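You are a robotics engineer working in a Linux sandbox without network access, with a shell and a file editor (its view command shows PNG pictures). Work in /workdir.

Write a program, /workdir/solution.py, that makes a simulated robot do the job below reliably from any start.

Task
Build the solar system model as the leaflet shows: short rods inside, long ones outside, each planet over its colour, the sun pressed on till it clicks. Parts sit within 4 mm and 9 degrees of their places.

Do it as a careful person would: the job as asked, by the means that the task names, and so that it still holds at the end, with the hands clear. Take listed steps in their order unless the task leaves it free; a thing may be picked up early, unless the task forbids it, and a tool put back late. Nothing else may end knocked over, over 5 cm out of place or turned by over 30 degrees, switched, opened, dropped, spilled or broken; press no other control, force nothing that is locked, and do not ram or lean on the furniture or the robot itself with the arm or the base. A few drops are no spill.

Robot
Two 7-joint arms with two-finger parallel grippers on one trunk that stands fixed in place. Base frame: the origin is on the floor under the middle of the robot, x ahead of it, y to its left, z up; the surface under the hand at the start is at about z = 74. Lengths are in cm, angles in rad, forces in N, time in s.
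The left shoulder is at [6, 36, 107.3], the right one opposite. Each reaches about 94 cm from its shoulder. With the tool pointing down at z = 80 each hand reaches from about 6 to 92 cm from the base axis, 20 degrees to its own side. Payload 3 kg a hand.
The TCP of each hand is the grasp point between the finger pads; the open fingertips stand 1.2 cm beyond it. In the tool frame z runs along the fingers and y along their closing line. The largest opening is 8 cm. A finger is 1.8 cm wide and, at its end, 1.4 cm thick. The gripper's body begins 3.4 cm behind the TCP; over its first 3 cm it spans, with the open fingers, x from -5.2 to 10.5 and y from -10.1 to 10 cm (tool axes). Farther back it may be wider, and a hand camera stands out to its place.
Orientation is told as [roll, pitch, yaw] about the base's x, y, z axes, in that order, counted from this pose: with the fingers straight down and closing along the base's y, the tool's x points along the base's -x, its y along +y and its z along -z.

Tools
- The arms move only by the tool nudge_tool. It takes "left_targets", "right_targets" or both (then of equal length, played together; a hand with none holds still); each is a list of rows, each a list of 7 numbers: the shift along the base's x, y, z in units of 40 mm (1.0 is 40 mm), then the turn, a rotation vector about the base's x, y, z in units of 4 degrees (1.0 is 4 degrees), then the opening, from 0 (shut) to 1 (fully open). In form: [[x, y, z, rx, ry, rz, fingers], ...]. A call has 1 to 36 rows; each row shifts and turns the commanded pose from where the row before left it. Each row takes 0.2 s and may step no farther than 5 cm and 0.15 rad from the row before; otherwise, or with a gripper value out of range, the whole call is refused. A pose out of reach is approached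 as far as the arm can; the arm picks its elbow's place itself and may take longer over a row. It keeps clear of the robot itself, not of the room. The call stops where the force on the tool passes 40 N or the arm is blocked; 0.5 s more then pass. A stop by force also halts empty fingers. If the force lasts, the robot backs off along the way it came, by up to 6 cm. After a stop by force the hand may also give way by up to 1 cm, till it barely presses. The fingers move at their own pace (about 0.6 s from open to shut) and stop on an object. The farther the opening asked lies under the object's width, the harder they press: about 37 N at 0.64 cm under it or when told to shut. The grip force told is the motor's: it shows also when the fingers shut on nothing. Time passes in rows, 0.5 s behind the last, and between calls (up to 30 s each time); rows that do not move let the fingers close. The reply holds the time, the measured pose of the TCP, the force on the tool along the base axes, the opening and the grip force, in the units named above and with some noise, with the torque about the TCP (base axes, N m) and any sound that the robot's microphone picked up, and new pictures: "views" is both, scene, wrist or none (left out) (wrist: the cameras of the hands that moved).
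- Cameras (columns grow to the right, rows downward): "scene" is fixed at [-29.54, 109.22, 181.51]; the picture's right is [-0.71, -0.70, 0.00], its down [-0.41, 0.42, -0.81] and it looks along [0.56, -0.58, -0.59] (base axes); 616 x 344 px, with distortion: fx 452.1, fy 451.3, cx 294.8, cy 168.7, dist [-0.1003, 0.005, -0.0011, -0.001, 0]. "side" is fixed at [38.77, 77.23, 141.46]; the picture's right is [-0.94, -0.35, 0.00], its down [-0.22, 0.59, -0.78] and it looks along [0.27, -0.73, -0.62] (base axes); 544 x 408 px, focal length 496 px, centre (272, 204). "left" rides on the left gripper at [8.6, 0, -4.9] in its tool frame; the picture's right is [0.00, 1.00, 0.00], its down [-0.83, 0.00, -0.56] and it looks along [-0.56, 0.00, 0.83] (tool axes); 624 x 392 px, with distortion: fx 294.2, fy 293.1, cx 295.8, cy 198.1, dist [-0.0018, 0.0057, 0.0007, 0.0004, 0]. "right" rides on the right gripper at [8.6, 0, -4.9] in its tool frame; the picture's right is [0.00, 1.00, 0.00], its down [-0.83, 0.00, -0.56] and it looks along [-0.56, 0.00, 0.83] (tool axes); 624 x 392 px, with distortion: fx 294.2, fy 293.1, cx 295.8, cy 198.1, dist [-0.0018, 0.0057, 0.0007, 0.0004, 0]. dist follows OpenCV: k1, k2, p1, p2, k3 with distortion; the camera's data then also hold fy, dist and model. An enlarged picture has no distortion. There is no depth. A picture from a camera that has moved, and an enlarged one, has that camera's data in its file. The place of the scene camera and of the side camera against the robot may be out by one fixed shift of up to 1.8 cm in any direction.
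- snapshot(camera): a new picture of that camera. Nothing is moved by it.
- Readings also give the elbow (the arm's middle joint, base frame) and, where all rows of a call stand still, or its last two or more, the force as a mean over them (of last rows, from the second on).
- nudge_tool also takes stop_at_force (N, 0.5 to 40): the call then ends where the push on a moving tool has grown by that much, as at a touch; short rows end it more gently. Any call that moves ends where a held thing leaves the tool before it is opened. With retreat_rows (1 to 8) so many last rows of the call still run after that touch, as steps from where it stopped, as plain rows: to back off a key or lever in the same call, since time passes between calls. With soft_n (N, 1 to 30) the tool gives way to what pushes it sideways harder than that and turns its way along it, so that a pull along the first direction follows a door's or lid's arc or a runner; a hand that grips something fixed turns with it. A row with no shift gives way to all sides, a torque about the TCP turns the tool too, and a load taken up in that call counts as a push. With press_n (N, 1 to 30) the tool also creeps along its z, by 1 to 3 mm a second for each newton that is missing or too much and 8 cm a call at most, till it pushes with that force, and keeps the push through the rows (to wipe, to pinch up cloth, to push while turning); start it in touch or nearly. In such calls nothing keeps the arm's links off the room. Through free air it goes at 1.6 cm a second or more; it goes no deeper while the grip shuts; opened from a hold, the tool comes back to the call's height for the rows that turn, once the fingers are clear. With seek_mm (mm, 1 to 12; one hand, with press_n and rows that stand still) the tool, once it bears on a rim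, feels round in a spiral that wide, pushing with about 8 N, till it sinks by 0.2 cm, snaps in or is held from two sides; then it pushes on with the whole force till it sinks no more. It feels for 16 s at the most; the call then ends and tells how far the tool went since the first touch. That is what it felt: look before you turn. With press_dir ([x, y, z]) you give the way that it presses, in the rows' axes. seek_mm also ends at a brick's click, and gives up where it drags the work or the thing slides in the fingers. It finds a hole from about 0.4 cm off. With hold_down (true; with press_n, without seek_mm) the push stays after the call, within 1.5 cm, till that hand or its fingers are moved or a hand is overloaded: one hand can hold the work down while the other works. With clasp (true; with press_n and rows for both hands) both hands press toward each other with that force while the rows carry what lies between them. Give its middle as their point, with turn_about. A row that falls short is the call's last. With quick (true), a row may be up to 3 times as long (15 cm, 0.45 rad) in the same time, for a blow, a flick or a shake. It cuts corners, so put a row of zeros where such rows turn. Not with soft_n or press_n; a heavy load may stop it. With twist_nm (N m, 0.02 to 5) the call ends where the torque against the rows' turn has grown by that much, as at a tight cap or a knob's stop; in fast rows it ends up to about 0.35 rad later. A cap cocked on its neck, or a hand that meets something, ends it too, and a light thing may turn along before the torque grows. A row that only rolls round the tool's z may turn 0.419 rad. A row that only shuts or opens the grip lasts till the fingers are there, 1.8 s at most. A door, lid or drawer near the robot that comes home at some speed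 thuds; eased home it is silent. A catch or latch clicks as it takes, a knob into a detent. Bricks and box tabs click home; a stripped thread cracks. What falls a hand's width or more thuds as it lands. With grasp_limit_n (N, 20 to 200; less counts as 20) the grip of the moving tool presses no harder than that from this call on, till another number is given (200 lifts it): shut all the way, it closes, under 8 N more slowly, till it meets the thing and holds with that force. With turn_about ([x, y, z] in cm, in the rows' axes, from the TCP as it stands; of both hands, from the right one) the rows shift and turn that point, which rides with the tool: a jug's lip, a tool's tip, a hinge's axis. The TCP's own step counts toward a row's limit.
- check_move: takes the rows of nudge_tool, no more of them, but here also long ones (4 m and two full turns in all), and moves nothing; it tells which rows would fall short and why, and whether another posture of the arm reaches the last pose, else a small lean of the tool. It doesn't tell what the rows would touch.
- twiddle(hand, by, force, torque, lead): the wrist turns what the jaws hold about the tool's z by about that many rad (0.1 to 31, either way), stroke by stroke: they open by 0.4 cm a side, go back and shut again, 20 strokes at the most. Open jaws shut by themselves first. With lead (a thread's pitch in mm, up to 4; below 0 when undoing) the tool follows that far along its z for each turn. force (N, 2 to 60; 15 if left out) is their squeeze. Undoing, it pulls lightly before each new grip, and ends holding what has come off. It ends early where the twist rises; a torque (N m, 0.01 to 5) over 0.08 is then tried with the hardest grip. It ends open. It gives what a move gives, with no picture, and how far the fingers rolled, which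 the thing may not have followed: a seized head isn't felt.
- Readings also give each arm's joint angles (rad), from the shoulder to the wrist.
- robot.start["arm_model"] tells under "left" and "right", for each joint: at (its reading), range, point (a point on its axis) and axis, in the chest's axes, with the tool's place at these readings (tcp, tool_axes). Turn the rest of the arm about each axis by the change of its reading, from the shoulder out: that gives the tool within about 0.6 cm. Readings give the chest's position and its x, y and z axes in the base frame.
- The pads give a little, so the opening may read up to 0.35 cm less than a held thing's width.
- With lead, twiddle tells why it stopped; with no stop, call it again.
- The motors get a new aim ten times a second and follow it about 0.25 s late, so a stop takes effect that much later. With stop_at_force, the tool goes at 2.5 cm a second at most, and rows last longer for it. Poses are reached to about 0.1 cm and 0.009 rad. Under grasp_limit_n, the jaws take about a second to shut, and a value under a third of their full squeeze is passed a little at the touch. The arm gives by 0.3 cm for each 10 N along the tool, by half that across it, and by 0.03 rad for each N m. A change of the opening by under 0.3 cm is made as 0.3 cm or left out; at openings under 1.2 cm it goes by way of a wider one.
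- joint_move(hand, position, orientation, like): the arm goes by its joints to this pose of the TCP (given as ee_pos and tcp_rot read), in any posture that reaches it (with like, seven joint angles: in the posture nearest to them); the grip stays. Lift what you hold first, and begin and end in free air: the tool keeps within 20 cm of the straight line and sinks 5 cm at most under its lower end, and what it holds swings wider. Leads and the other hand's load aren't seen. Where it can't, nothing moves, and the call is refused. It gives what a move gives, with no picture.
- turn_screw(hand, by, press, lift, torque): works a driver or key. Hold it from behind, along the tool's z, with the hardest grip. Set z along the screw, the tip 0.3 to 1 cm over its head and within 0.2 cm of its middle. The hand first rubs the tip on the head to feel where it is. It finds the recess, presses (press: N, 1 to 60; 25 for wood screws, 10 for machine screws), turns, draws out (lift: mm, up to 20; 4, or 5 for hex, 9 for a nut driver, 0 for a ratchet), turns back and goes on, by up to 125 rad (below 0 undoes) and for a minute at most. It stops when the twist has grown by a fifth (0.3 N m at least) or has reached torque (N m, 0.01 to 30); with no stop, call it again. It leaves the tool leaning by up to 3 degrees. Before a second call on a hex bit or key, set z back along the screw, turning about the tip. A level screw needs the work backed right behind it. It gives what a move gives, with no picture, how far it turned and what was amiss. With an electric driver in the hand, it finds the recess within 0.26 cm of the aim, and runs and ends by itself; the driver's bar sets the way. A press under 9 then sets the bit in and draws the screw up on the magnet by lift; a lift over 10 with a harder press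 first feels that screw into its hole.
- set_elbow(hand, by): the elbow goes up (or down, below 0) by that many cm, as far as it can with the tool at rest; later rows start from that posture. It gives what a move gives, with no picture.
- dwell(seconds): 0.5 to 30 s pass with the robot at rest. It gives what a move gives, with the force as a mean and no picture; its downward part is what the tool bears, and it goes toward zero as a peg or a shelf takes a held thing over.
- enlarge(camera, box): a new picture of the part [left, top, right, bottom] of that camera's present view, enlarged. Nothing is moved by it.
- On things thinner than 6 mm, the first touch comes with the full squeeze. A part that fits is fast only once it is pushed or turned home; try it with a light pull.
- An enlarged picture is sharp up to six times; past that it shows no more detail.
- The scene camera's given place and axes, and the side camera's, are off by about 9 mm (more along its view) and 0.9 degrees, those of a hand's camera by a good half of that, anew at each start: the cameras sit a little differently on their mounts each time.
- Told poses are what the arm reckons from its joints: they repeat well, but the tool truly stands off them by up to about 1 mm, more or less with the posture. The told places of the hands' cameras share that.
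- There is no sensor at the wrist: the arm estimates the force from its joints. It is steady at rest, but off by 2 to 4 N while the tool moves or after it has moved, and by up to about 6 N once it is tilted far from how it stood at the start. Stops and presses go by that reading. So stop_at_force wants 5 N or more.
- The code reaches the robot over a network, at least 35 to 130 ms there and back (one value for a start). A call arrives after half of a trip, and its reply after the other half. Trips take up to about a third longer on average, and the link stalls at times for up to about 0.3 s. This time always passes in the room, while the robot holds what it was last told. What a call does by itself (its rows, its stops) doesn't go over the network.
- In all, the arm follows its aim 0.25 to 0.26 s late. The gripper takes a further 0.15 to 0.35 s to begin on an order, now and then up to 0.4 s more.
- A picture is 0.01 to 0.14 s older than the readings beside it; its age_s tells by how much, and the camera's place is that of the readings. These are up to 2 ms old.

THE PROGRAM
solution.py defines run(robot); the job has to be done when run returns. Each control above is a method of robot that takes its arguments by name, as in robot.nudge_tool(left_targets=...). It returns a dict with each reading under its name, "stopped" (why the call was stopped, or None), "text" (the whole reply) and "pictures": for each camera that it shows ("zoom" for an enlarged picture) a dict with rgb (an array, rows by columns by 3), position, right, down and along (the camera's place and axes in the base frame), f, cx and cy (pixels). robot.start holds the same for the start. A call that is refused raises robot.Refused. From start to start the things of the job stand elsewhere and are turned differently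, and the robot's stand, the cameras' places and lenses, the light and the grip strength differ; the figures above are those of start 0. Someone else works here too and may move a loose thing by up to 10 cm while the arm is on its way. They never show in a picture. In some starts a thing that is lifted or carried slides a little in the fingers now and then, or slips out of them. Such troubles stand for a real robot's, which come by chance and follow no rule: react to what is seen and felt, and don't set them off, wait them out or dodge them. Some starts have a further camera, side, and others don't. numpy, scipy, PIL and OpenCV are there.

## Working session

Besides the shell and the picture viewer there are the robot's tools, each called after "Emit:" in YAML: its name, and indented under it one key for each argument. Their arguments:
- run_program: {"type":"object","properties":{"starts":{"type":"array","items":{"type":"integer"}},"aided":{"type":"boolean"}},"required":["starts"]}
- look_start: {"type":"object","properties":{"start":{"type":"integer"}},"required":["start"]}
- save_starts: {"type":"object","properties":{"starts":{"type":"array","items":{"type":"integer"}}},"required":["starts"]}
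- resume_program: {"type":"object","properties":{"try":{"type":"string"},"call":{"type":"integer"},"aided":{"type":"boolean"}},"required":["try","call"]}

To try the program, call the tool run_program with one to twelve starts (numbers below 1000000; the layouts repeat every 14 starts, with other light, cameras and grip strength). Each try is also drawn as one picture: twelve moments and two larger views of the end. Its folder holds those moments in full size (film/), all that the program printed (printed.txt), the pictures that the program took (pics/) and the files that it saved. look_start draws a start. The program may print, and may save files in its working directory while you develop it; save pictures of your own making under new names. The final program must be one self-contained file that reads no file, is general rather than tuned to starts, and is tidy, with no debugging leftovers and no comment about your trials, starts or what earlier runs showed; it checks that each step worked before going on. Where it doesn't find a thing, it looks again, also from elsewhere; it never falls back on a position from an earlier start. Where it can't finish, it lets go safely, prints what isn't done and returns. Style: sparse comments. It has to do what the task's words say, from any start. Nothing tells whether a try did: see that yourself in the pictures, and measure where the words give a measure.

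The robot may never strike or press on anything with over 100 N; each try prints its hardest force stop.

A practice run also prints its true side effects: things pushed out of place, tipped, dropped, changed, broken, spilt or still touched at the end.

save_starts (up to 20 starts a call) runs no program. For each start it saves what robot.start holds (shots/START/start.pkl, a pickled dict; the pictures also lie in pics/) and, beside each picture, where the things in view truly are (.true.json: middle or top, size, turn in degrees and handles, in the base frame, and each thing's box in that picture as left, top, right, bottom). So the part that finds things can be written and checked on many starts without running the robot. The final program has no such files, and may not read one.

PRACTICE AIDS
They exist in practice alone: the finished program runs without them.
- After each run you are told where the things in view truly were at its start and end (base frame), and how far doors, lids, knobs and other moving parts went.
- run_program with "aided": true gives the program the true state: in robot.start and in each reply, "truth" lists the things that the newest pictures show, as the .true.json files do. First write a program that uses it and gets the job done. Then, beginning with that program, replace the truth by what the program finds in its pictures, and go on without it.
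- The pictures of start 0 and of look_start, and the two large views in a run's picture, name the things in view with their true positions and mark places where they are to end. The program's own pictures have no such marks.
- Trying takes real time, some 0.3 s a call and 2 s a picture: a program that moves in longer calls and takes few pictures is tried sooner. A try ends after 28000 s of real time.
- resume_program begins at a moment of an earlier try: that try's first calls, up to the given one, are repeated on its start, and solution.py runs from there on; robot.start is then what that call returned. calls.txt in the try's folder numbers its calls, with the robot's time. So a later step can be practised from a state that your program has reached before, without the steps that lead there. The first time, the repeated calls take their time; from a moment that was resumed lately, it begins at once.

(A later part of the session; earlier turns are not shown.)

```bash
cd /workdir; cat src/j_build.py
```

```text
# ---------------------------------------------------------------- the job

class Builder:
    def __init__(self, robot):
        self.robot = robot
        self.arms = [Arm(robot, "left"), Arm(robot, "right")]
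        self.table, self.steps, self.done, self.given_up = None, [], [], []
        self.shunned, self.searches, self.clicked = [], Counter(), False

    # ---- moving about

    def gap_along(self, arm, poses):
        """The least room that the hand and its load have on the way through the poses, and their lowest point."""
        positions, rotations = (np.concatenate(part) for part in zip(*arm.path(poses[1:], 0.8, poses[0])))
        balls = self.table.balls(arm.held)
        gap, low = clearance(self.table, positions, rotations, max(arm.width, arm.opening), balls).min(), positions[:, 2].min() - 1.5
        if arm.held:
            own = arm.held.balls(*arm.hold)
            points = positions[:, None] + own[:, :3] @ rotations.transpose(0, 2, 1)
            room = np.minimum((dist(points[:, :, None], balls[:, :3]) - balls[:, 3]).min(-1), points[..., 2] - self.table.ground(points))
            gap, low = min(gap, (room - own[:, 3]).min()), min(low, (points[..., 2] - own[:, 3]).min())
        return gap, low

    def routes(self, arm, pos, rot):
        """Up as far as needed, across and down: straight, or by way of an easy place, or drawing in on the way up."""
        (p0, r0), lowest = arm.aim, max(arm.aim[0][2], pos[2])
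        inward = unit(((p0 + pos) / 2 - arm.shoulder) * [1, 1, 0])
        easy = arm.shoulder + 62 * inward
        plumb = [(easy, turn(swing(r[:, 2], -UP)) @ r) for r in (r0, rot)]
        ways = [[], [(easy, attitude(np.degrees(np.arctan2(inward[1], inward[0])), 15))], [(easy, r0), (easy, rot)]]
        # A long twist is safest with the fingers straight down, where the wrist is well bent.
        ways.insert(0 if not arm.held and abs(arm.posture(pos, rot)[1][0, 6] - arm.joints[6]) > 1.9 else 2, plumb)
        floor = self.table.level + 6.5 * (dist(p0[:2], pos[:2]) > 3)
        for first in (p0, p0 - 4 * unit((p0 - arm.shoulder) * [1, 1, 0])):
            for between in ways:
                for height in np.arange(lowest, max(lowest, 104) + 0.1, 1.0):
                    level = [(np.r_[p[:2], height], r) for p, r in [(first, r0)] + between + [(pos, rot)]]
                    gap, low = self.gap_along(arm, level)
                    if gap > 1.0 and low > floor:
                        if first is p0 or self.gap_along(arm, [arm.aim, level[0]])[0] > 0.3:
                            yield level[int(dist(level[0][0], p0) < 0.05):] + [(pos, rot)] * int(height > pos[2] + 0.05)
                        break

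    def make_room(self, arm):
        for other in self.arms:
            if other is not arm and dist(other.pos, other.home[0]) > 1:
                self.travel(other, *other.home, False)

    def climb(self, arm):
        """Goes up into free air, with the wrist straightened if it is at its limits. Tells whether that worked."""
        high = np.r_[arm.pos[:2], self.table.level + 28]
        self.check(arm, arm.move(high, arm.rot))
        straight = turn(swing(arm.rot[:, 2], high - arm.elbow)) @ arm.rot
        if arm.pos[2] < high[2] - 4 and self.gap_along(arm, [arm.aim, (high, straight)])[0] > 0.3:
            self.check(arm, arm.move(high, straight))
        return arm.pos[2] > high[2] - 4

    def travel(self, arm, pos, rot, alone=True, again=True):
        if alone:
            self.make_room(arm)
        for poses in self.routes(arm, pos, rot):
            legs = arm.path(poses, 2.6 if arm.held else 4.0)
            if arm.can_follow(legs):
                return self.check(arm, arm.follow(legs), pos)
        if again and self.climb(arm):
            arm.unwind()
            return self.travel(arm, pos, rot, alone, False)
        self.shunned.append((arm.side, pos, rot))
        raise Trouble(f"the {arm.side} hand has no way to {np.round(pos)}")

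    def check(self, arm, reply, pos=None):
        if arm.held and (arm.width < arm.held.width - 0.8 or arm.width < 0.3):
            part, arm.held = arm.held, None
            part.doubtful = part.name == "the sun"
            part.lose()
            raise Trouble(f"{part.name} slipped from the fingers")
        if reply["stopped"] or pos is not None and dist(arm.pos, pos) > 0.6:
            raise Trouble(f"the {arm.side} hand fell short")

    def settle(self, arm, pos, rot):
        """Goes to the pose and takes up what is left of the way."""
        self.check(arm, arm.move(pos, rot, 1.2, stop_at_force=15), pos)
        for _ in range(2):
            if dist(arm.pos[:2], pos[:2]) > 0.05:
                self.check(arm, arm.shift((pos - arm.pos) * [0.8, 0.8, 0], free=False, stop_at_force=15))

    def sink(self, arm, z):
        """Straight down and slowly, till z or a touch."""
        stopped = arm.shift((z - arm.pos[2]) * UP, step=0.22, stop_at_force=12, free=False)["stopped"]
        self.check(arm, {"stopped": None})
        return stopped

    def rise(self, arm, by):
        self.check(arm, arm.move(arm.pos + by * UP, arm.rot, 1.2))

    # ---- mapping the table

    def sweep(self, arm, further):
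        arm.opening, shots = 8.0, []
        for x, y, heading in ((64, 48, -10), (73, 36, 0), (63, 22, 10), (72, 10, 15), (64, 0, 25)):
            arm.move([x + further, -arm.sign * y, 95], attitude(arm.sign * heading, 34), 4.0)
            shots.append(arm.look())
        return shots

    def look_at(self, target, way):
        """Brings a hand's camera to face the target from that way off it, or else from nearer by. Gives that arm."""
        for back in (0, 7, 14):
            for arm in sorted(self.arms, key=lambda arm: dist(arm.shoulder, target)):
                eye = target + way - back * unit((target - arm.shoulder) * [1, 1, 0])
                off = angle(ATTITUDES @ arm.mount[1][:, 2], target - eye)
                rots = ATTITUDES[off < 7]
                places = eye - rots @ arm.mount[0]
                cost = arm.strain(places, rots) + (angle(rots[:, :, 0], arm.rot[:, 0]) / 120) ** 2 + (off[off < 7] / 7) ** 2
                cost[clearance(self.table, places, rots, 8.0, self.table.balls()) < 2] = np.inf
                if cost.min(initial=99) < 12 and not arm.held:
                    arm.opening = 8.0
                    with suppress(Trouble):
                        self.travel(arm, places[cost.argmin()], rots[cost.argmin()])
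                        return arm
        raise Trouble(f"no camera gets to see {np.round(target)}")

    def survey(self):
        """Finds the base, sets the cameras right and maps the table."""
        for arm in self.arms:
            if arm.pos[2] < 100:
                arm.shift((100 - arm.pos[2]) * UP)
            arm.unwind()
        shots, bases = [], []
        for arm in self.arms:
            own, found = [], []
            for further in (0.0, 5.0, -5.0):
                own += self.sweep(arm, further)
                arm.fix = np.median([mount_from_pads(shot) for shot in own[-3:]], 0)
                found = [(shot, *find_base(shot.correct(arm.fix), TABLE_Z + MAT_H + BASE_H)) for shot in own]
                found = sorted((f for f in found if f[2] > 0.4), key=lambda f: dist(f[0].pos[:2], f[1][:2]))[:3]
                if found:
                    break
            arm.move(*arm.home, 4.0)
            if not found:
                raise Trouble("the base is not in sight")
            arm.fix, seen = calibrate([f[0] for f in found], [f[1] for f in found])
            arm.mat = mat_tint(found[0][0], seen[0])
            for shot in own:
                shot.correct(arm.fix).mat = arm.mat
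            shots.append(own)
            bases.append(seen.mean(0))
        base = np.r_[np.mean(bases, 0)[:3], bases[0][3] + np.sin(bases[1][3] - bases[0][3]) / 2]
        for arm, own, seen in zip(self.arms, shots, bases):
            arm.offset = (seen - base)[:3]
            for shot in own:
                shot.pos = shot.pos - arm.offset
        shots = shots[0] + shots[1]
        self.table = table = Table(base, shots)
        self.find_balls(shots)
        self.find_holders(shots)
        find_pegs(table, shots, table.unclaimed(0.3), 10)
        for part in table.parts:
            if part.pos is None:
                self.search(part)
            elif not part.is_rod and table.ground(part.pos) > table.level:
                # A ball may stand on a peg that does not show.
                table.add_peg(part.pos)

    def find_balls(self, shots):
        table = self.table
        found = [(score, pos, part) for part in table.parts[:9] for score, pos in
                 peaks(table, shots, part.drop + 0.05, lambda s, c: ball_score(s, part, c),
                       table.unclaimed(0.6 * part.radius), 3, part.radius + 1)]
        for score, pos, part in sorted(found, key=lambda f: -f[0]):
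            taken = any(dist(pos, p.pos) < 0.8 * (p.radius + part.radius) for p in table.parts if p.pos is not None)
            if score > 0.33 and part.pos is None and not taken:
                part.pos, part.axis = pos, UP

    def find_holders(self, shots):
        table = self.table
        allowed = table.unclaimed(0.7) & (table.ground(table.cells) < table.base[2])
        feet = [foot for score, foot in peaks(table, shots, 0, holder_score, allowed, 11) if score > 0.2]
        for foot in sorted(feet[:8], key=lambda foot: foot[1]) + feet[8:]:
            holder = Spot("holder", foot + HOLDER_H * UP)
            if len(table.holders) < 8 and self.read_spot(holder, (10, 0, 20)):
                table.holders.append(holder)

    def read_spot(self, spot, way):
        """Looks at a holder or socket at a slant and notes the rod in it. Tells whether the spot is there."""
        foot = spot.top - (HOLDER_H if spot.kind == "holder" else SOCKET_H) * UP
        with suppress(Trouble):
            arm = self.look_at(foot + 5 * UP, way)
            shot = arm.chart(foot + 5.3 * UP, 3.8)
            if spot.kind == "holder":
                foot, score = measure_holder(shot, foot)
                if score < 0.3:
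                    return False
                spot.top = foot + HOLDER_H * UP
            length = standing_rod(shot, foot)
            rods = [p for p in self.table.parts if p.is_rod and p.pos is None and 2 * p.drop == length]
            for rod in rods[:1]:
                rod.pos, rod.axis, rod.spot, rod.inspected = spot.seat(rod), UP, spot, True
            return True
        return False

    def find_base_again(self):
        table = self.table
        for aside in ((0, 0, 0), (-4, 8, 0), (-4, -8, 0)):
            arm = self.look_at(table.base[:3] + aside, 34 * UP)
            shot = arm.chart()
            base, share = fit_base(shot, table.base, table.load(), (7, 3.5, 2, 1.5))
            if share < 0.5:
                base, share = find_base(shot, table.base[2])
            if share > 0.4:
                table.move_base(base)
                return arm
        raise Trouble("the base is not in sight")

    def search(self, part):
        """Looks where the part was last seen, then around that place, then all over the table."""
        table, last = self.table, part.last
        spots = table.holders + table.sockets if part.is_rod else [table.goal_of(part)]
        for spot in spots:
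            near = last is not None and dist(spot.top[:2], last[:2]) < 2.5
            if not table.part_at(spot) and part.is_rod and (near or spot.kind == "holder" and not spot.emptied):
                self.read_spot(spot, table.free_view(spot.top + 3 * UP, 1.0, 10))
            elif near and not part.is_rod:
                part.pos, part.axis, part.spot = spot.seat(part), UP, spot
                with suppress(Trouble):
                    self.confirm(None, part)
            if part.pos is not None:
                return
        places = [] if last is None else [last + aside for aside in ((0, 0, 0), (-10, 8, 0), (4, -9, 0))]
        places += [table.base[:3] + [dx, dy, 0] for dy, dx in ((0, -14), (0, 8), (25, -14), (25, 6), (48, -8), (-25, -14), (-25, 6), (-48, -8))]
        slant = ((0, 0, 0), (-10, 8, 0), (-4, -12, 0), (8, 6, 0))[self.searches[part] % 4]
        for place in places:
            with suppress(Trouble):
                shot = self.look_at(np.r_[place[:2], table.level], 32 * UP + slant).chart()
                for _, part.pos, part.axis in loose_poses(table, shot, part)[:3]:
                    with suppress(Trouble):
                        self.inspect(part)
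                        self.searches[part] = 0
                        return
                    part.pos, part.last = None, last
        self.searches[part] += 1

    # ---- measuring

    def measure(self, arm, part, slack=0.6):
        """Measures a resting part from near by. Gives the picture."""
        shot = arm.chart(part.pos, max(part.drop, part.width / 2) + 1.2)
        if not part.is_rod:
            pos, score = measure_ball(shot, part, part.pos, 1.2, slack)
            if pos[2] < self.table.ground(pos) + part.drop - 0.4:
                pos = shot.on_level(shot.project(pos), self.table.ground(pos) + part.drop)
        elif part.tilt < 20:
            begin = part.spot.depth(part) + 0.6 if part.spot else 0
            pos, _, score = measure_rod(shot, part, part.pos + part.drop * UP, UP, begin, np.eye(6)[:2], [span_of(0.7, 0.04)] * 2)
        else:
            basis = moves_in_plane(part.axis, unit(np.cross(UP, part.axis)))
            pos, part.axis, score = measure_rod(shot, part, part.pos + part.drop * part.axis, part.axis, 0, basis,
                                                [span_of(0.7 + 0.5 * slack, 0.1), span_of(0.6 + 0.3 * slack, 0.06), span_of(0.07 + 0.07 * slack, 0.014)])
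        if score < (0.35 if part.is_rod else 0.45):
            part.lose()
            raise Trouble(f"{part.name} is not where it was")
        part.pos = pos
        if not part.is_rod:
            self.judge_axis(shot, part)
            part.skin = skin_of(shot, part, part.pos)
        return shot

    def judge_axis(self, shot, part):
        axis, way = axis_of(shot, part, part.pos, part.axis), unit(part.pos - shot.pos)
        nested = part.spot is not None and part.spot.nests(part)
        if axis is None:
            axis = UP if not nested and (part.axis @ way > 0.7 or not part.inspected) else part.axis
        part.true_axis = angle(axis, UP) < 5 and not nested
        part.axis = UP if part.true_axis else axis
        height = part.spot.seat(part)[2] if part.spot else self.table.ground(part.pos) + (part.drop if part.true_axis else part.radius)
        if way[2] < -0.7 and abs(height - part.pos[2]) < 0.4:
            part.pos = part.pos + way * (height - part.pos[2]) / way[2]

    def inspect(self, part):
        """Looks straight down on a ball, for its hole; on a loose rod also from the side, for its slope."""
        part.inspected, table = False, self.table
        if part.is_rod and part.tilt < 20:
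            self.measure(self.look_at(part.pos, table.free_view(part.pos, 1.0, 11)), part)
< truncated lines 285-400 >
...           seen = seat if base is None else with_base(seat, table.base, base) - arm.offset
            part.pos = seat + shot.on_level(shot.project(part.pos), seen[2]) - seen

    # ---- handling

    def take_pose(self, plan, pos):
        part, rot = plan.part, plan.take
        axis = part.axis * np.sign(part.axis @ plan.axis)
        if part.is_rod:
            rot = turn(swing(rot[:, 1], rot[:, 1] - (rot[:, 1] @ axis) * axis)) @ rot
        hold = pos + plan.grip * axis - rot @ POCKET
        lift = tips_lift(self.table, hold - plan.arm.offset, rot, part.width + GAPE, nest_floor(part, pos - plan.arm.offset))
        if lift < 0.1 and not part.is_rod and not part.true_axis:
            # A ball that is to be turned is held near the fingertips, which would else meet the ground first.
            seat = plan.spot.seat(part)
            later = tips_lift(self.table, seat - plan.leave @ POCKET, plan.leave, part.width, nest_floor(part, seat))
            hold = hold + min(later, 0.4) * rot @ plan.leave[2]
        return hold + lift * UP, rot

    def grasp(self, plan):
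        arm, part = plan.arm, plan.part
        part.axis = plan.axis
        before = part.pos
        pos, rot = self.take_pose(plan, part.pos + arm.offset)
        arm.opening = part.width + GAPE
        self.travel(arm, pos + LOOK_HEIGHT * UP, rot)
        self.measure(arm, part)
        if dist(part.pos, before) > 0.7 or angle(part.axis, plan.axis) > 12:
            raise Trouble(f"{part.name} lies otherwise than it did")
        pos, rot = self.take_pose(plan, part.pos + arm.offset)
        try:
            self.check(arm, arm.follow(arm.path([(pos + (LOOK_HEIGHT - 0.5) * UP, rot), (pos + 1.2 * UP, rot)], 1.0), stop_at_force=12))
            self.settle(arm, pos + 0.5 * UP, rot)
            if self.sink(arm, pos[2]) or arm.force[2] > 4:
                if arm.pos[2] > pos[2] + 0.3:
                    raise Trouble(f"the fingers do not get down to {part.name}")
                self.rise(arm, 0.08)
            arm.fingers(0)
            if not -0.55 < arm.width - part.width < 0.15 or arm.width < 0.4:
                raise Trouble(f"the fingers shut to {arm.width} cm on {part.name}")
        except Trouble:
            self.shunned.append((arm.side, pos, rot))
            part.inspected = part.spot is not None
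            arm.fingers(part.width + GAPE)
            self.rise(arm, LOOK_HEIGHT)
            raise
        arm.bear(part, part.pos + arm.offset, plan.grip)

    def take(self, plan):
        self.grasp(plan)
        part, spot = plan.part, plan.part.spot
        if spot:
            spot.emptied, part.spot = True, None
        self.rise(plan.arm, (spot.depth(part) if spot else 0.0) + 1.8)

    def leave_pose(self, plan, spot, over):
        arm, part, rot = plan.arm, plan.part, plan.leave
        if not spot.nests(part):
            tip = swing(rot @ arm.hold[1], spot.axis)
            rot = turn(tip * (min(1, 0.04 / max(dist(tip), 1e-6)) if spot.kind == "flat" and not part.is_rod else 1)) @ rot
        return spot.seat(part) + over * UP - rot @ arm.hold[0], rot

    def hover(self, plan, spot):
        """The lowest pose over the spot in which the camera sees what the hand holds."""
        arm, part, balls = plan.arm, plan.part, self.table.balls(plan.part)
        for over in spot.depth(part) + np.arange(1.8, 10):
            pos, rot = self.leave_pose(plan, spot, over)
            if not screened(pos + rot @ arm.mount[0], pos + rot @ POCKET, part.radius + 0.4, balls):
                break
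        return pos, rot

    def leave(self, plan):
        arm, part = plan.arm, plan.part
        spot, depth = replace(plan.spot, top=plan.spot.top + arm.offset), plan.spot.depth(part)
        self.travel(arm, *self.hover(plan, spot))
        for _ in range(3):
            if not part.is_rod:
                self.measure_held(arm)
            if angle(plan.leave @ arm.hold[1], spot.axis) > 7 + (part.leeway[0] if spot.kind == "flat" else 3) and not spot.nests(part):
                raise Trouble(f"{part.name} has turned in the fingers")
            spot = self.sight(arm, plan.spot)
            pos, rot = self.hover(plan, spot)
            if dist(pos[:2], arm.pos[:2]) < 0.4 and dist(turn_of(rot @ arm.rot.T)) < 0.06:
                break
            self.check(arm, arm.move(pos, rot, 1.2), pos)
        pos, rot = self.leave_pose(plan, spot, plan.early)
        pos = pos + UP * tips_lift(self.table, pos - arm.offset, rot, part.width + LOOSE, nest_floor(part, plan.spot.seat(part)))
        try:
            self.lower(arm, pos, rot, self.leave_pose(plan, spot, depth)[0][2], depth > 0)
        except Trouble:
            self.shunned.append((arm.side, pos, rot))
            if arm.held:
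                part.doubtful = depth > 0
                self.rise(arm, depth + 0.5)
            raise
        self.release(arm, plan.spot)

    def lower(self, arm, pos, rot, mouth, guided):
        """Lowers the held part to pos. Where it lands on the rim, at the height mouth, it feels around for the hole."""
        for off in np.r_[[np.zeros(3)], 0.16 * ring(4), 0.32 * ring(7)] if guided else [0]:
            self.settle(arm, np.r_[(pos + off)[:2], mouth + 0.5], rot)
            self.sink(arm, pos[2])
            if arm.pos[2] < (mouth - max(0.4, 0.6 * (mouth - pos[2])) if guided else pos[2] + 0.5):
                return
            self.rise(arm, max(mouth + 0.3 - arm.pos[2], 0.5))
        raise Trouble(f"{arm.held.name} does not go down")

    def press(self, arm):
        """Pushes straight down, giving way sideways, till the snap is heard."""
        for _ in range(14):
            reply = arm.shift(np.r_[0.02 * arm.force[:2], -0.25 if arm.force[2] < 17 else -0.15], free=False)
            if arm.heard_click or reply["stopped"] or arm.force[2] > 35:
                break
        self.clicked |= arm.heard_click
        arm.move(arm.pos + 0.1 * UP, arm.rot)

    def release(self, arm, spot):
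        part = arm.held
        if spot.kind == "pin":
            self.press(arm)
        arm.held = None
        arm.fingers(part.width + LOOSE)
        part.pos, part.spot = spot.seat(part), spot if spot.kind != "flat" else None
        part.true_axis, part.inspected = not spot.nests(part), spot.kind != "flat"
        if part.true_axis:
            part.axis = spot.axis
        self.rise(arm, LOOK_HEIGHT)
        if part.spot:
            self.confirm(arm, part)

    def reseat(self, part):
        """Takes hold of a seated ball again, to set its rod upright or to press the sun home."""
        spot = part.spot
        plan = self.choose(self.planner().grips(part))
        self.grasp(plan)
        arm, foot = plan.arm, np.r_[self.sight(plan.arm, spot).top[:2], self.table.base[2]]
        if spot.kind == "rod":
            right = turn(unit(swing(part.pos - foot, UP)) * ROD_PLAY)
            self.settle(arm, foot + right @ (arm.pos - foot), right @ arm.rot)
        self.release(arm, spot)

    # ---- the steps

    def planner(self):
        return Planner(self.table, self.arms, self.shunned)

    def choose(self, plans):
        """The best of the plans that the arm can follow."""
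        for plan in sorted(plans, key=lambda plan: plan.cost)[:6]:
            arm, part = plan.arm, plan.part
            seat = plan.spot.seat(part) + plan.grip * plan.spot.axis + plan.early * UP - plan.leave @ POCKET
            poses = [] if arm.held else [self.take_pose(plan, part.pos)]
            poses = [(p + over * UP, r) for p, r in poses + [(seat, plan.leave)] for over in (7, 0, 7)]
            self.make_room(arm)
            if arm.can_follow(arm.path(poses[:-1], 4.0)):
                return plan
        if plans:
            return min(plans, key=lambda plan: plan.cost)
        raise Trouble("no hand can make the next move")

    def sits_true(self, part):
        if part.spot.kind == "pin":
            return self.clicked
        return part.is_rod or dist(part.pos[:2], part.spot.top[:2]) < (0.27 if part.spot.index > 3 else 0.4)

    def move(self, plans):
        plan = self.choose(plans)
        if not plan.arm.held:
            self.reopen(plan.part.spot)
            self.take(plan)
        if not plan.part.doubtful:
            self.leave(plan)

    def set_aside(self, part, away, goals, fixed):
        """Moves a part well off the place away, and first whatever keeps the hands from it. Tells whether that worked."""
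        fixed = fixed + [part]
        for _ in range(8):
            if not part.inspected:
                self.inspect(part)
            planner, rider = self.planner(), self.table.rider(part)
            spots = planner.spots_aside(part, away)
            moves = [] if rider else planner.by_way_of(part, spots, goals)
            if moves:
                self.move(moves)
                return True
            other = rider or planner.blocker(part, spots, fixed)
            if other is None or other in fixed:
                break
            if not self.set_aside(other, away, [other.spot] * (other.spot in self.done), fixed):
                fixed.append(other)
        return False

    def advance(self, goal, candidates):
        """Makes one move toward having one of the candidates at the goal."""
        for arm in self.arms:
            if arm.held:
                if arm.held.doubtful:
                    self.examine(arm)
                part, planner = arm.held, self.planner()
                return self.move(planner.next_moves([part], goal) if part in candidates else
                                 planner.by_way_of(part, planner.spots_aside(part, goal.top), []))
        if self.table.part_at(goal) in candidates:
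            return self.reseat(self.table.part_at(goal))
        for part in self.table.parts:
            if part.pos is None and (part in candidates or not self.searches[part]):
                self.search(part)
                if part.pos is None:
                    raise Trouble(f"{part.name} is not in sight")
        if self.table.part_at(goal) in candidates:
            return
        parts = [p for p in candidates if p.spot is None][:1] or candidates
        if not parts[0].inspected:
            self.inspect(parts[0])
        moves = self.planner().next_moves(parts, goal)
        if moves:
            self.move(moves)
        elif not self.set_aside(parts[0], parts[0].pos, [goal], []):
            parts[0].inspected = False
            raise Trouble(f"no hand gets at {parts[0].name}")

    def reopen(self, goal):
        """A step that is undone is the next one to be done."""
        if goal in self.done:
            self.done.remove(goal)
            self.steps.sort(key=lambda step: step[0] is not goal)

    def build(self):
        """Works on the first open step till none is left. A step that keeps failing is left out."""
        table, moves, failures, reseats = self.table, Counter(), Counter(), Counter()
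        while len(self.given_up) < 4:
            goal, candidates = next((step for step in self.steps if step[0] not in self.done + self.given_up), (None, None))
            if goal is None:
                return
            if table.part_at(goal) in candidates:
                reseats[goal] += 1
                if reseats[goal] > 2 or self.sits_true(table.part_at(goal)):
                    self.done.append(goal)
                    continue
            moves[goal] += 1
            candidates = [p for p in candidates if p.spot not in self.done and self.searches[p] < 4]
            no_rod = goal.kind == "rod" and table.sockets[goal.index] in self.given_up
            if no_rod or not candidates or moves[goal] > 30 or failures[goal] > 8:
                self.given_up.append(goal)
                continue
            try:
                self.advance(goal, candidates)
            except (Trouble, self.robot.Refused) as trouble:
                print(f"{trouble}; trying again")
                failures[goal] += 1

    def audit(self):
        """Looks at the whole model once more, and opens the steps again whose ball does not sit as it should."""
        above = self.find_base_again()
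        for goal, (part, *_) in [step for step in self.steps if step[0] in self.done and step[0].kind != "socket"]:
            for arm in (above, None):
                part.spot, part.axis = goal, UP
                with suppress(Trouble):
                    self.confirm(arm, part)
                    if self.sits_true(part):
                        break
            if part.spot is not goal or not self.sits_true(part):
                self.reopen(goal)

    def leaflet(self):
        """The steps in their order, each a goal and the parts that fit it."""
        table = self.table
        steps = [(table.pin, table.parts[:1])]
        for group, rods in ((range(4), table.parts[9:13]), (range(4, 8), table.parts[13:17])):
            store = np.mean([rod.pos for rod in rods if rod.pos is not None] or [table.base[:3]], 0)
            shoulder = min((arm.shoulder for arm in self.arms), key=lambda s: dist(s, store))
            steps += [(table.sockets[k], rods) for k in sorted(group, key=lambda k: -dist(table.sockets[k].top, shoulder))]
            steps += [(table.rods[k], [table.parts[k + 1]]) for k in group]
        return steps

    def work(self):
        self.steps = self.leaflet()
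        for _ in range(4):
            self.build()
            if any(arm.held for arm in self.arms):
                return
            self.audit()
            if len(self.done + self.given_up) == len(self.steps):
                return

    def put_down(self, arm):
        """Rests what the hand still holds on a free place and lets go."""
        part = arm.held
        spot = self.table.flat_spots(part, part.pos, 1)[0]
        own = part.balls()
        under = arm.pos[2] - min((own[:, 2] - own[:, 3]).min(), arm.pos[2] - 1.5)
        self.travel(arm, spot.top + (under + 8) * UP, arm.rot)
        self.sink(arm, spot.top[2] + under)
        arm.held = None
        arm.fingers(part.width + GAPE)
        part.lose()
        self.rise(arm, LOOK_HEIGHT)

    def finish(self):
        if not self.steps:
            return print("not done: the whole model")
        for arm in sorted(self.arms, key=lambda arm: not arm.held):
            with suppress(Trouble, self.robot.Refused):
                if arm.held:
                    self.put_down(arm)
            with suppress(Trouble, self.robot.Refused):
                self.travel(arm, *arm.home, False)
        left = [parts[0].name for goal, parts in self.steps if goal not in self.done]
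        print("not done: " + ", ".join(left) if left else "the model is built")
        if not self.clicked:
            print("the sun's click was not heard")


def run(robot):
    builder = Builder(robot)
    try:
        builder.survey()
        builder.work()
    except (Trouble, robot.Refused) as trouble:
        print(trouble)
    builder.finish()
```

```bash
cd /workdir; sed -n 283,404p src/j_build.py
```

```text
        if part.is_rod and part.tilt < 20:
            self.measure(self.look_at(part.pos, table.free_view(part.pos, 1.0, 11)), part)
        else:
            first = self.measure(self.look_at(part.pos, 25 * UP), part, 2.1)
            find_pegs(table, [first], dist(table.cells, part.pos[:2]) < part.width / 2 + 3, 2)
        if part.is_rod and part.tilt > 20:
            ways = 19 * UP + np.outer([11, -11], unit(np.cross(UP, part.axis)))
            way = ways[(ways[:, 0] + 30 * screened(part.pos + ways, part.pos, 2.0, table.balls(part))).argmin()]
            shot = self.look_at(part.pos, way).chart(part.pos, part.drop + 2)
            basis = moves_in_plane(part.axis, unit(np.cross(np.cross(part.axis, first.pos - part.pos), part.axis)))
            pos, axis, score = measure_rod(shot, part, part.pos + part.drop * part.axis, part.axis, 0, basis,
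                                           [span_of(0.6, 0.15), 1.2 + span_of(2.2, 0.1), span_of(0.6, 0.02)])
            if score < 0.3:
                part.lose()
                raise Trouble(f"{part.name} does not show from the side")
            ends = pos + np.outer([-part.drop, part.drop], axis)
            if np.abs(ends[:, 2] - table.ground(pos) - ROD_R).max() < 0.3:
                ends = first.on_level(first.project(ends), table.ground(pos) + ROD_R)
            part.pos, part.axis = ends.mean(0), unit(ends[1] - ends[0])
        part.inspected = True

    def measure_held(self, arm):
        """Measures where a ball sits in the fingers, and how it has rolled there."""
        part = arm.held
        shot = arm.look(part.pos, part.width / 2 + 0.9)
        axis = arm.rot @ arm.hold[1]
        pos, score = measure_ball(shot, part, part.pos, 1.0, 0, unit((part.pos - shot.pos) * [1, 1, 0]) + 0.2 * unit(part.pos - shot.pos))
        if score < 0.3:
            raise Trouble(f"{part.name} does not show in the fingers")
        roll, fit = roll_of(shot, part, pos, arm.skin[0] @ arm.rot.T, arm.skin[1])
        if fit > 0.45 and angle(roll @ axis, axis) > 3:
            axis, arm.skin = roll @ axis, (arm.skin[0] @ (roll @ arm.rot).T @ arm.rot, arm.skin[1])
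        seen = axis_of(shot, part, pos, axis)
        if seen is not None and angle(seen, axis) > 5:
            axis = seen
        arm.keep(pos, axis)

    def show(self, arm, rot, radius):
        """Holds the part out over the table, in sight of the other hand. Gives that hand's picture."""
        other, table, part = next(a for a in self.arms if a is not arm), self.table, arm.held
        place = np.r_[table.base[0] - 9, 0.5 * table.base[1], table.level + 22]
        self.travel(arm, place - rot @ POCKET, rot)
        eye = attitude(-90 * other.sign, -48)
        other.opening = 8.0
        self.travel(other, place - eye @ ((32 if part.is_rod else 26) * other.mount[1][:, 2] + other.mount[0]), eye, False)
        shot = other.chart(part.pos - arm.offset, radius)
        shot.pos = shot.pos + arm.offset
        return shot

    def examine(self, arm):
        """Lets the other hand's camera see how a rod stands in the fingers, or where a ball's hole is."""
        part = arm.held
        if part.is_rod:
            shot = self.show(arm, attitude(0, 20), part.drop + 2)
            basis = moves_in_plane(part.axis, np.cross(arm.rot[:, 1], part.axis))
            pos, axis, score = measure_rod(shot, part, part.foot, -part.axis, 2.2, basis,
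                                           [span_of(1.8, 0.15), span_of(2.4, 0.08), span_of(0.4, 0.02)])
            if score > 0.4:
                arm.keep(pos, -axis)
        else:
            for heading, lean in ((90, -65), (45, -50), (135, -50), (90, -25)):
                shot = self.show(arm, attitude(-heading * arm.sign, lean), part.width / 2 + 1.5)
                pos, score = measure_ball(shot, part, part.pos, 1.2, 0.3)
                hole, contrast = hole_of(shot, part, pos)
                part.true_axis = score > 0.3 and contrast > 0.35
                if part.true_axis:
                    break
            # A hole that shows nowhere lies under a finger.
            arm.keep(part.pos, -hole if part.true_axis else arm.rot[:, 1])
        part.doubtful = False

    def base_in_view(self, arm):
        """The base as this arm reckons it from where it stands, or None."""
        shift = np.r_[arm.offset, 0]
        base, share = fit_base(arm.look(), self.table.base + shift, self.table.load() + shift, (7, 3.5, 2, 1.5))
        return base if share > 0.4 else None

    def sight(self, arm, spot):
        """The spot as this arm reckons it from where it stands."""
        guess = spot.top + arm.offset
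        if spot.kind == "flat" or unit(guess - arm.pos - arm.rot @ arm.mount[0])[2] > -0.55 or (arm.rot @ arm.mount[1])[2, 2] > -0.55:
            return replace(spot, top=guess)
        if spot.kind == "holder":
            x, share = fit_edges([arm.look()], lambda x, s: holder_outline(x, 40), guess - HOLDER_H * UP, [0.15, 0.15, 0.03],
                                 (4, 2, 1.5), arm.held.balls())
            return replace(spot, top=x + HOLDER_H * UP if share > 0.3 else guess)
        base = self.base_in_view(arm)
        if base is not None:
            return replace(spot, top=with_base(spot.top, self.table.base, base))
        before = spot.top
        self.find_base_again()
        if dist(spot.top, before) > 0.3:
            raise Trouble("the base has moved")
        self.make_room(arm)
        return replace(spot, top=spot.top + arm.offset)

    def confirm(self, arm, part):
        """Checks that the part rests in its seat, from elsewhere if the view is not free."""
        table, spot = self.table, part.spot
        seat = part.pos = spot.seat(part)
        target = seat + part.grip * UP
        eye = arm and Shot(arm, arm.lens, True)
        if (not arm or screened(eye.pos, target, part.radius + 0.2, table.balls(part))
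                or angle(target - eye.pos, eye.rot[:, 2]) > 28 or part.is_rod and not 15 < angle(eye.pos - target, UP) < 55):
            arm = self.look_at(target, table.free_view(target, part.radius + 0.4, 8, part))
        shot = self.measure(arm, part, 0.9)
        off = part.pos - seat
        if dist(off[:2]) > (0.5 if part.is_rod else 0.8) or not -0.7 < off[2] < 0.45:
            part.spot, part.true_axis = None, part.is_rod
            if part.is_rod or dist(off[:2]) > 0.8 or off[2] < 0:
                part.lose()
            raise Trouble(f"{part.name} is not seated")
        if part.is_rod:
            part.pos = seat
        elif spot.kind == "rod":
            # How far the rod leans is told against the base's print in the same view.
            base = self.base_in_view(arm) if dist(off[:2]) > 0.15 else None
            seen = seat if base is None else with_base(seat, table.base, base) - arm.offset
            part.pos = seat + shot.on_level(shot.project(part.pos), seen[2]) - seen

    # ---- handling
```

```bash
cd /workdir; cat src/a_head.py src/b_arm.py src/c_shot.py
```

```text
"""Builds the solar system model in the leaflet's order: sun, short rods, inner planets, long rods, outer planets."""
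from collections import Counter
from contextlib import suppress
from dataclasses import dataclass, field, replace

import cv2
import numpy as np
from scipy.optimize import least_squares
from scipy.spatial.transform import Rotation

UP = np.array([0.0, 0.0, 1.0])

TABLE_Z = 74.0

# The kit, in cm. Heights on the base count from its printed plate.
BASE_R, BASE_H, MAT_H = 15.0, 1.8, 0.6
ORBITS = np.array([5.2, 6.4, 7.6, 8.8, 10.1, 11.3, 12.5, 13.7])
SOCKET_TURNS = np.radians(180 + 137.5 * np.arange(8))
SOCKET_H, SOCKET_R, SPOT_R = 1.5, 0.78, 1.27
POST_H, POST_R, PIN_H = 5.5, 0.9, 2.0
ROD_R, SHORT, LONG = 0.4, 5.5, 9.0
# How far a rod can lean in its socket, in rad.
ROD_PLAY = 0.047
HOLDER_H, HOLDER_R, RIM_R = 2.0, 1.1, 0.55
PEG_H, PEG_R = 0.6, 0.42
RING_R, RING_DROP = 2.9, 0.55

# The middle of the grooves in the finger pads, in the tool frame.
POCKET = np.array([0.0, 0.0, 0.33])
# How much wider than a part the fingers open to take it and to let it go.
GAPE, LOOSE = 0.9, 0.6
# How far off a thing is out of a hand's way.
HAND_ROOM = 14.0


class Trouble(Exception):
    """A step did not work."""


def unit(v):
    v = np.asarray(v, float)
    return v / np.maximum(np.linalg.norm(v, axis=-1, keepdims=True), 1e-9)


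def dist(a, b=0.0):
    return np.linalg.norm(np.asarray(a, float) - b, axis=-1)


def angle(a, b):
    return np.degrees(np.arccos(np.clip((unit(a) * unit(b)).sum(-1), -1, 1)))


def turn(vec):
    return Rotation.from_rotvec(vec).as_matrix()


def turn_of(matrix):
    return Rotation.from_matrix(matrix).as_rotvec()


def about(axis, a):
    """Rotation matrices about the x, y or z axis (0, 1, 2) for an array of angles."""
    a = np.asarray(a, float)
    i, j = (axis + 1) % 3, (axis + 2) % 3
    m = np.zeros(a.shape + (3, 3))
    m[..., axis, axis] = 1
    m[..., i, i] = m[..., j, j] = np.cos(a)
    m[..., j, i] = np.sin(a)
    m[..., i, j] = -np.sin(a)
    return m


def swing(a, b):
    """The shortest turn from direction a to direction b, as a rotation vector."""
    axis = np.cross(a, b)
    if dist(axis) < 1e-6:
        axis = across(a)[0]
    return unit(axis) * np.radians(angle(a, b))


def across(v):
    """Two unit vectors square to v and to each other."""
    v = unit(v)
    a = unit(np.cross(v, np.where(np.abs(v[..., 2:]) < 0.9, UP, [1.0, 0, 0])))
    return a, np.cross(v, a)


def attitude(heading, lean):
    """Tool axes with the camera on the side of heading and the fingers leaning that way (degrees)."""
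    return about(2, np.radians(heading)) @ about(1, -np.radians(lean)) @ np.diag([1.0, -1, -1])


def ring(n):
    a = np.arange(n) * 2 * np.pi / n
    return np.stack([np.cos(a), np.sin(a), 0 * a], -1)


def globe(n):
    """Evenly spread directions."""
    z, a = np.linspace(1, -1, n), np.arange(n) * np.pi * (3 - np.sqrt(5))
    return np.c_[np.sqrt(1 - z * z) * np.cos(a), np.sqrt(1 - z * z) * np.sin(a), z]


def around(axes, n):
    """For each axis, n directions square to it."""
    a, b = (v[..., None, :] for v in across(axes))
    return ring(n)[:, :1] * a + ring(n)[:, 1:2] * b


def span_of(half, step):
    return np.arange(-int(half / step + 1e-6), int(half / step + 1e-6) + 1) * step


def grid(*axes):
    return np.stack(np.meshgrid(*axes, indexing="ij"), -1).reshape(-1, len(axes))


def chain(a, b, radius):
    """Balls (x, y, z, r) that fill a bar from a to b."""
    points = np.linspace(a, b, int(dist(a, b) / (1.2 * radius)) + 2)
    return np.c_[points, np.full(len(points), radius)]


# ---------------------------------------------------------------- the gripper's shape

def gripper_boxes(width):
    """Middles, half sizes and axes of boxes that hold the gripper, in the tool frame."""
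    w = width / 2
    boxes = [((0, 0, -4.7), (2.2, 10.3, 1.4), 0), ((0, 0, -8.5), (3.1, 10.3, 2.5), 0),
             ((-4.05, 0, -6.1), (1.15, 1.6, 1.8), 0), ((8.75, 0, -6.5), (1.3, 1.4, 1.3), -34),
             ((5.2, 0, -8.45), (2.7, 0.6, 0.6), -22), ((0, 0, -17), (4.5, 4.5, 6), 0)]
    for s in (1, -1):
        boxes += [((0, s * (w + 0.7), 0.1), (0.9, 0.7, 1.1), 0), ((0, s * (w + 1.4), -1.6), (1.0, 0.7, 0.6), 0),
                  ((0, s * (w + 1.5), -2.8), (1.05, 1.2, 0.6), 0)]
    middles, halves, tilts = (np.array(column, float) for column in zip(*boxes))
    return middles, halves, about(1, np.radians(tilts))


def gripper_points(width, per_edge=2):
    middles, halves, axes = gripper_boxes(width)
    lattice = grid(*[np.linspace(-1, 1, per_edge)] * 3)
    return (middles[:, None] + np.einsum("bij,bkj->bki", axes, halves[:, None] * lattice)).reshape(-1, 3)


def gripper_gap(points, width):
    """Distance of points (tool frame) from the gripper."""
    gap = np.full(points.shape[:-1], np.inf)
    for middle, half, axes in zip(*gripper_boxes(width)):
        gap = np.minimum(gap, dist(np.maximum(np.abs((points - middle) @ axes) - half, 0)))
    return gap


# ---------------------------------------------------------------- one arm

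class Arm:
    UPPER, FORE, ELBOW, WRIST, TOOL = 31.6, 38.4, 8.25, 8.8, 20.7

    def __init__(self, robot, side):
        self.robot, self.side = robot, side
        self.sign = -1 if side == "left" else 1
        start = robot.start
        model = start["arm_model"][side]
        self.shoulder = np.array(start["chest position"]) + np.array(model["point"][0]) @ np.array(start["chest axes"])
        self.low, self.high = np.array(model["range"]).T
        self.held = self.hold = self.grip = self.skin = None
        self.heard_click = False
        self.read(start)
        self.aim = (self.pos, self.rot)
        self.opening = 8.0
        self.home = (np.array([62.0, -60.0 * self.sign, 97.0]), attitude(-25 * self.sign, 25))
        self.lens = start["pictures"][side]
        pos, rot = told_pose(self.lens)
        self.mount = (self.rot.T @ (pos - self.pos), self.rot.T @ rot)
        self.fix, self.mat, self.offset = np.zeros(6), None, np.zeros(3)

    def read(self, reply):
        side = self.side
        self.pos = np.array(reply[side + "_ee_pos"], float)
        self.rot = Rotation.from_euler("xyz", reply[side + "_tcp_rot"]).as_matrix() @ np.diag([-1.0, 1, -1])
        self.elbow = np.array(reply[side + "_elbow"], float)
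        self.joints = np.array(reply[side + "_joint angles"], float)
        self.force = np.array(reply[side + "_wrist_force"], float)
        self.width = reply[side + "_gripper_width"]
        if self.held:
            self.held.pos, self.held.axis = self.pos + self.rot @ self.hold[0], self.rot @ self.hold[1]

    def keep(self, pos, axis):
        """Notes how the held part sits in the fingers."""
        self.held.pos, self.held.axis, self.hold = pos, axis, ((pos - self.pos) @ self.rot, axis @ self.rot)

    def bear(self, part, pos, grip):
        """The fingers have shut on the part and drawn it to their middle."""
        self.held, self.grip, self.heard_click = part, grip, False
        self.keep(pos - self.rot[:, 1] * ((pos + grip * part.axis - self.pos) @ self.rot[:, 1]), part.axis)
        self.skin = part.skin and (part.skin[0] @ self.rot, part.skin[1])

    def posture(self, pos, rot):
        """For each pose: the strain of the easiest posture (inf if there is none), its joint angles and its wrist."""
        pos, rot = np.reshape(pos, (-1, 3)), np.reshape(rot, (-1, 3, 3))
        q7 = np.linspace(self.low[6] + 0.08, self.high[6] - 0.08, 80)
        frame = rot[:, None] @ about(2, -self.sign * q7)
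        span = pos[:, None] - frame @ np.array([-self.WRIST, 0, self.TOOL]) - self.shoulder
        a, b, length = np.hypot(self.ELBOW, self.UPPER), np.hypot(self.ELBOW, self.FORE), dist(span)
        straight = np.arctan2(self.ELBOW, self.UPPER) + np.arctan2(self.ELBOW, self.FORE)
        q4 = straight + np.arccos(np.clip((length ** 2 - a * a - b * b) / (2 * a * b), -1, 1))
        vx = self.ELBOW * (np.cos(q4) - 1) - self.UPPER * np.sin(q4)
        vz = self.ELBOW * np.sin(q4) + self.UPPER * np.cos(q4) + self.FORE
        local = np.einsum("nmij,nmi->nmj", frame, span)
        sine = -local[..., 1] / vx
        q5 = np.arcsin(np.clip(sine, -1, 1))
        q5 = np.stack([q5, np.copysign(np.pi, q5) - q5])
        q6 = (np.arctan2(vx * np.cos(q5), vz) - np.arctan2(local[..., 0], local[..., 2]) + 2) % (2 * np.pi) - 2
        upper = frame @ about(1, -q6) @ about(2, -q5) @ about(1, -q4)
        line = unit(span)
        swivel = angle(np.cross(upper[..., 2], line), np.cross(UP, line))
        slack = a + b - length
        margin = np.minimum(np.minimum(q6 - self.low[5], self.high[5] - q6), self.high[3] - q4)
        strain = ((swivel / 40) ** 2 + (q5 / 1.8) ** 2 + 0.5 / np.maximum(slack, 0.01) + 0.06 / np.maximum(margin, 0.01)
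                  + 0.06 / np.minimum(q7 - self.low[6], self.high[6] - q7))
        # An upright upper arm lets the shoulder wind up, a straight wrist the forearm.
        strain = strain + (np.maximum(0.25 - (upper[..., 2] * unit(span * [1, 1, 0])).sum(-1), 0) / 0.15) ** 2
        strain = strain + (np.maximum(0.38 - q6, 0) / 0.15) ** 2
        strain = np.where((np.abs(sine) < 1) & (slack > 0.35) & (margin > 0.08) & (swivel < 60) & (np.abs(q5) < 2.6),
                          strain, np.inf)
        n = np.arange(len(pos))
        branch, k = np.divmod(strain.transpose(1, 0, 2).reshape(len(pos), -1).argmin(1), len(q7))
        top = upper[branch, n, k]
        joints = np.c_[np.arctan2(top[:, 1, 2], top[:, 0, 2]), np.arccos(top[:, 2, 2]), np.arctan2(top[:, 2, 1], -top[:, 2, 0]),
                       q4[n, k], q5[branch, n, k], q6[branch, n, k], q7[k]]
        return strain[branch, n, k], joints * [self.sign, 1, self.sign, 1, self.sign, 1, 1], self.shoulder + span[n, k]

    def strain(self, pos, rot):
        return self.posture(pos, rot)[0]

    def path(self, poses, step=2.6, begin=None):
        """Eased straight legs through the poses; each winds the wrist the way that its last joint allows."""
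        (p0, r0), q0 = (self.aim, self.joints[6]) if begin is None else (begin, self.posture(*begin)[1][0, 6])
        legs = []
        for p1, r1 in poses:
            tip = swing(r0[:, 2], r1[:, 2])
            twist = turn_of((turn(tip) @ r0).T @ r1)[2]
            if dist(tip) + abs(twist) > 0.05:
                strain, joints, _ = self.posture(p1, r1)
                if np.isfinite(strain[0]):
                    q1 = joints[0, 6]
                    twist += 2 * np.pi * np.round((self.sign * (q1 - q0) - twist) / (2 * np.pi))
                    q0 = q1
            least = max(dist(p1, p0) / step, np.hypot(dist(tip), twist) / 0.125, 1)
            n = int(np.ceil(least)) + (2 if least > 1.5 else 0)
            pace = np.minimum(np.minimum(np.arange(n) + 1, n - np.arange(n)) / 2.0, 1)
            s = np.cumsum(pace)[:, None] / pace.sum()
            legs.append((p0 + s * (p1 - p0), turn(s * tip) @ r0 @ about(2, s[:, 0] * twist)))
            p0, r0 = np.asarray(p1, float), r1
        return legs

    def rows(self, positions, rotations):
        shifts = np.diff(np.r_[[self.aim[0]], positions], axis=0) / 4
        before = np.r_[[self.aim[1]], rotations[:-1]]
        turns = np.degrees(turn_of(rotations @ before.transpose(0, 2, 1))) / 4
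        return np.c_[shifts, turns, np.full(len(shifts), self.opening / 8)].tolist()

    def can_follow(self, legs):
        positions, rotations = (np.concatenate(part) for part in zip(*legs))
        ends = np.cumsum([len(leg[0]) for leg in legs]) - 1
        keep = np.union1d(ends, np.linspace(0, ends[-1], 36 - len(ends)).astype(int))
        try:
            reply = self.robot.check_move(**{self.side + "_targets": self.rows(positions[keep], rotations[keep])})
        except self.robot.Refused:
            return False
        return "every row is in reach" in reply["text"]

    def call(self, rows, **options):
        reply = self.robot.nudge_tool(**{self.side + "_targets": rows}, **options)
        self.read(reply)
        self.heard_click |= any(line.startswith("heard") and ("snap" in line or "click" in line) for line in reply["text"].split("\n"))
        return reply

    def follow(self, legs, free=True, **options):
        """Runs the legs and comes to rest. Gives the last reply."""
        positions, rotations = (np.concatenate(part) for part in zip(*legs))
        positions, rotations = np.r_[positions, [positions[-1]] * 2], np.r_[rotations, [rotations[-1]] * 2]
        ends = list(np.cumsum([len(leg[0]) for leg in legs])[:-1]) + [len(positions)]
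        done = 0
        while done < len(positions):
            end = max([e for e in ends if done < e <= done + 36], default=done + min(36, (len(positions) - done) // 2))
            reply = self.call(self.rows(positions[done:end], rotations[done:end]), **options)
            self.aim, done = (positions[end - 1], rotations[end - 1]), end
            if reply["stopped"]:
                self.aim = (self.pos, self.rot)
                return reply
        if free:
            # The arm stops a little off its aim, at random; a lasting offset means that the aim is elsewhere.
            shift, tip = self.pos - self.aim[0], turn_of(self.rot @ self.aim[1].T)
            self.aim = (self.aim[0] + shift * (1 if dist(shift) > 0.25 else 0.3),
                        turn(tip * (1 if dist(tip) > 0.025 else 0.3)) @ self.aim[1])
        return reply

    def move(self, pos, rot=None, step=2.6, **options):
        return self.follow(self.path([(np.asarray(pos, float), self.aim[1] if rot is None else rot)], step), **options)

    def shift(self, by, **options):
        return self.move(self.aim[0] + by, **options)

    def unwind(self):
        """Goes home by its joints, into the easiest posture there."""
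        pos, rot = self.home
        turned = Rotation.from_matrix(rot @ np.diag([-1.0, 1, -1])).as_euler("xyz")
        self.read(self.robot.joint_move(hand=self.side, position=pos.tolist(), orientation=turned.tolist(),
                                        like=self.posture(pos, rot)[1][0].tolist()))
        self.aim = self.home

    def fingers(self, opening):
        self.opening = float(np.clip(opening, 0, 8))
        return self.call([[0] * 6 + [self.opening / 8]] * 2)

    def look(self, at=None, radius=None):
        """A picture of the hand's camera; with a place given, enlarged to a ball of that radius around it."""
        box = None
        if at is not None:
            wide = Shot(self, self.lens, True)
            rows, cols = self.lens["rgb"].shape[:2]
            half = np.clip(1.1 * wide.fx * radius / max(wide.local(at)[2], 1), rows / 10, rows / 2)
            half = np.array([half * cols / rows, half])
            middle = np.clip(wide.project(at), half, np.array([cols, rows]) - half)
            box = np.r_[np.ceil(middle - half), np.floor(middle + half)].astype(int).tolist()
        if box is None:
            return Shot(self, self.robot.snapshot(camera=self.side)["pictures"][self.side])
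        return Shot(self, self.robot.enlarge(camera=self.side, box=box)["pictures"]["zoom"])

    def chart(self, at=None, radius=None):
        """The same, in the frame of the table's map, which each arm reckons a little off."""
        shot = self.look(None if at is None else at + self.offset, radius)
        shot.pos, shot.tool = shot.pos - self.offset, (self.pos - self.offset, self.rot)
        return shot


# ---------------------------------------------------------------- pictures

def told_pose(picture):
    u, _, vt = np.linalg.svd(np.array([picture["right"], picture["down"], picture["along"]], float).T)
    return np.array(picture["position"], float), u @ vt


class Shot:
    """A hand camera's picture without distortion, with the tool's pose and the corrected camera pose."""

    def __init__(self, arm, picture, lens_only=False):
        self.fx, self.cx, self.cy = picture["f"], picture["cx"], picture["cy"]
        self.fy = picture.get("fy", self.fx)
        self.tool, self.mount, self.width, self.mat, self.slopes = (arm.pos, arm.rot), arm.mount, arm.width, arm.mat, None
        self.grain = np.sqrt(self.fx / arm.lens["f"])
        self.correct(arm.fix)
        if not lens_only:
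            self.rgb = np.ascontiguousarray(picture["rgb"], np.float32)
            if picture.get("dist") is not None:
                lens = np.array([[self.fx, 0, self.cx], [0, self.fy, self.cy], [0, 0, 1]])
                maps = cv2.initUndistortRectifyMap(lens, np.array(picture["dist"], float), None, lens,
                                                   self.rgb.shape[1::-1], cv2.CV_32FC1)
                self.rgb = cv2.remap(self.rgb, *maps, cv2.INTER_CUBIC, borderMode=cv2.BORDER_REPLICATE)
            self.soft = cv2.GaussianBlur(self.rgb, (0, 0), 0.8 * self.grain)

    def correct(self, fix):
        pos, rot = self.tool
        self.fix = fix
        self.pos = pos + rot @ (self.mount[0] + fix[:3])
        self.rot = rot @ self.mount[1] @ turn(fix[3:])
        return self

    def to_tool(self, points):
        return (points - self.tool[0]) @ self.tool[1]

    def from_tool(self, points):
        return self.tool[0] + points @ self.tool[1].T

    def local(self, points):
        return (points - self.pos) @ self.rot

    def project(self, points):
        p = self.local(points)
        depth = np.maximum(p[..., 2], 0.1)
        return np.stack([self.cx + self.fx * p[..., 0] / depth, self.cy + self.fy * p[..., 1] / depth], -1)

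    def ray(self, uv):
        x, y = (uv[..., 0] - self.cx) / self.fx, (uv[..., 1] - self.cy) / self.fy
        return unit(np.stack([x, y, np.ones_like(x)], -1) @ self.rot.T)

    def on_level(self, uv, z):
        ray = self.ray(uv)
        return self.pos + ray * ((z - self.pos[2]) / np.minimum(ray[..., 2:], -1e-3))

    def inside(self, uv, border=2):
        rows, cols = self.rgb.shape[:2]
        return (uv[..., 0] > border) & (uv[..., 0] < cols - 1 - border) & (uv[..., 1] > border) & (uv[..., 1] < rows - 1 - border)

    def pixels(self, uv, image=None):
        image = self.soft if image is None else image
        flat = np.asarray(uv, np.float32).reshape(-1, 2)
        padded = np.r_[flat, np.zeros((-len(flat) % 1024, 2), np.float32)].reshape(-1, 1024, 2)
        values = cv2.remap(image, padded, None, cv2.INTER_LINEAR, borderMode=cv2.BORDER_REPLICATE)
        return values.reshape((-1,) + image.shape[2:])[:len(flat)].reshape(uv.shape[:-1] + image.shape[2:])

    def colours(self, points, image=None):
        return self.pixels(self.project(points), image)
```

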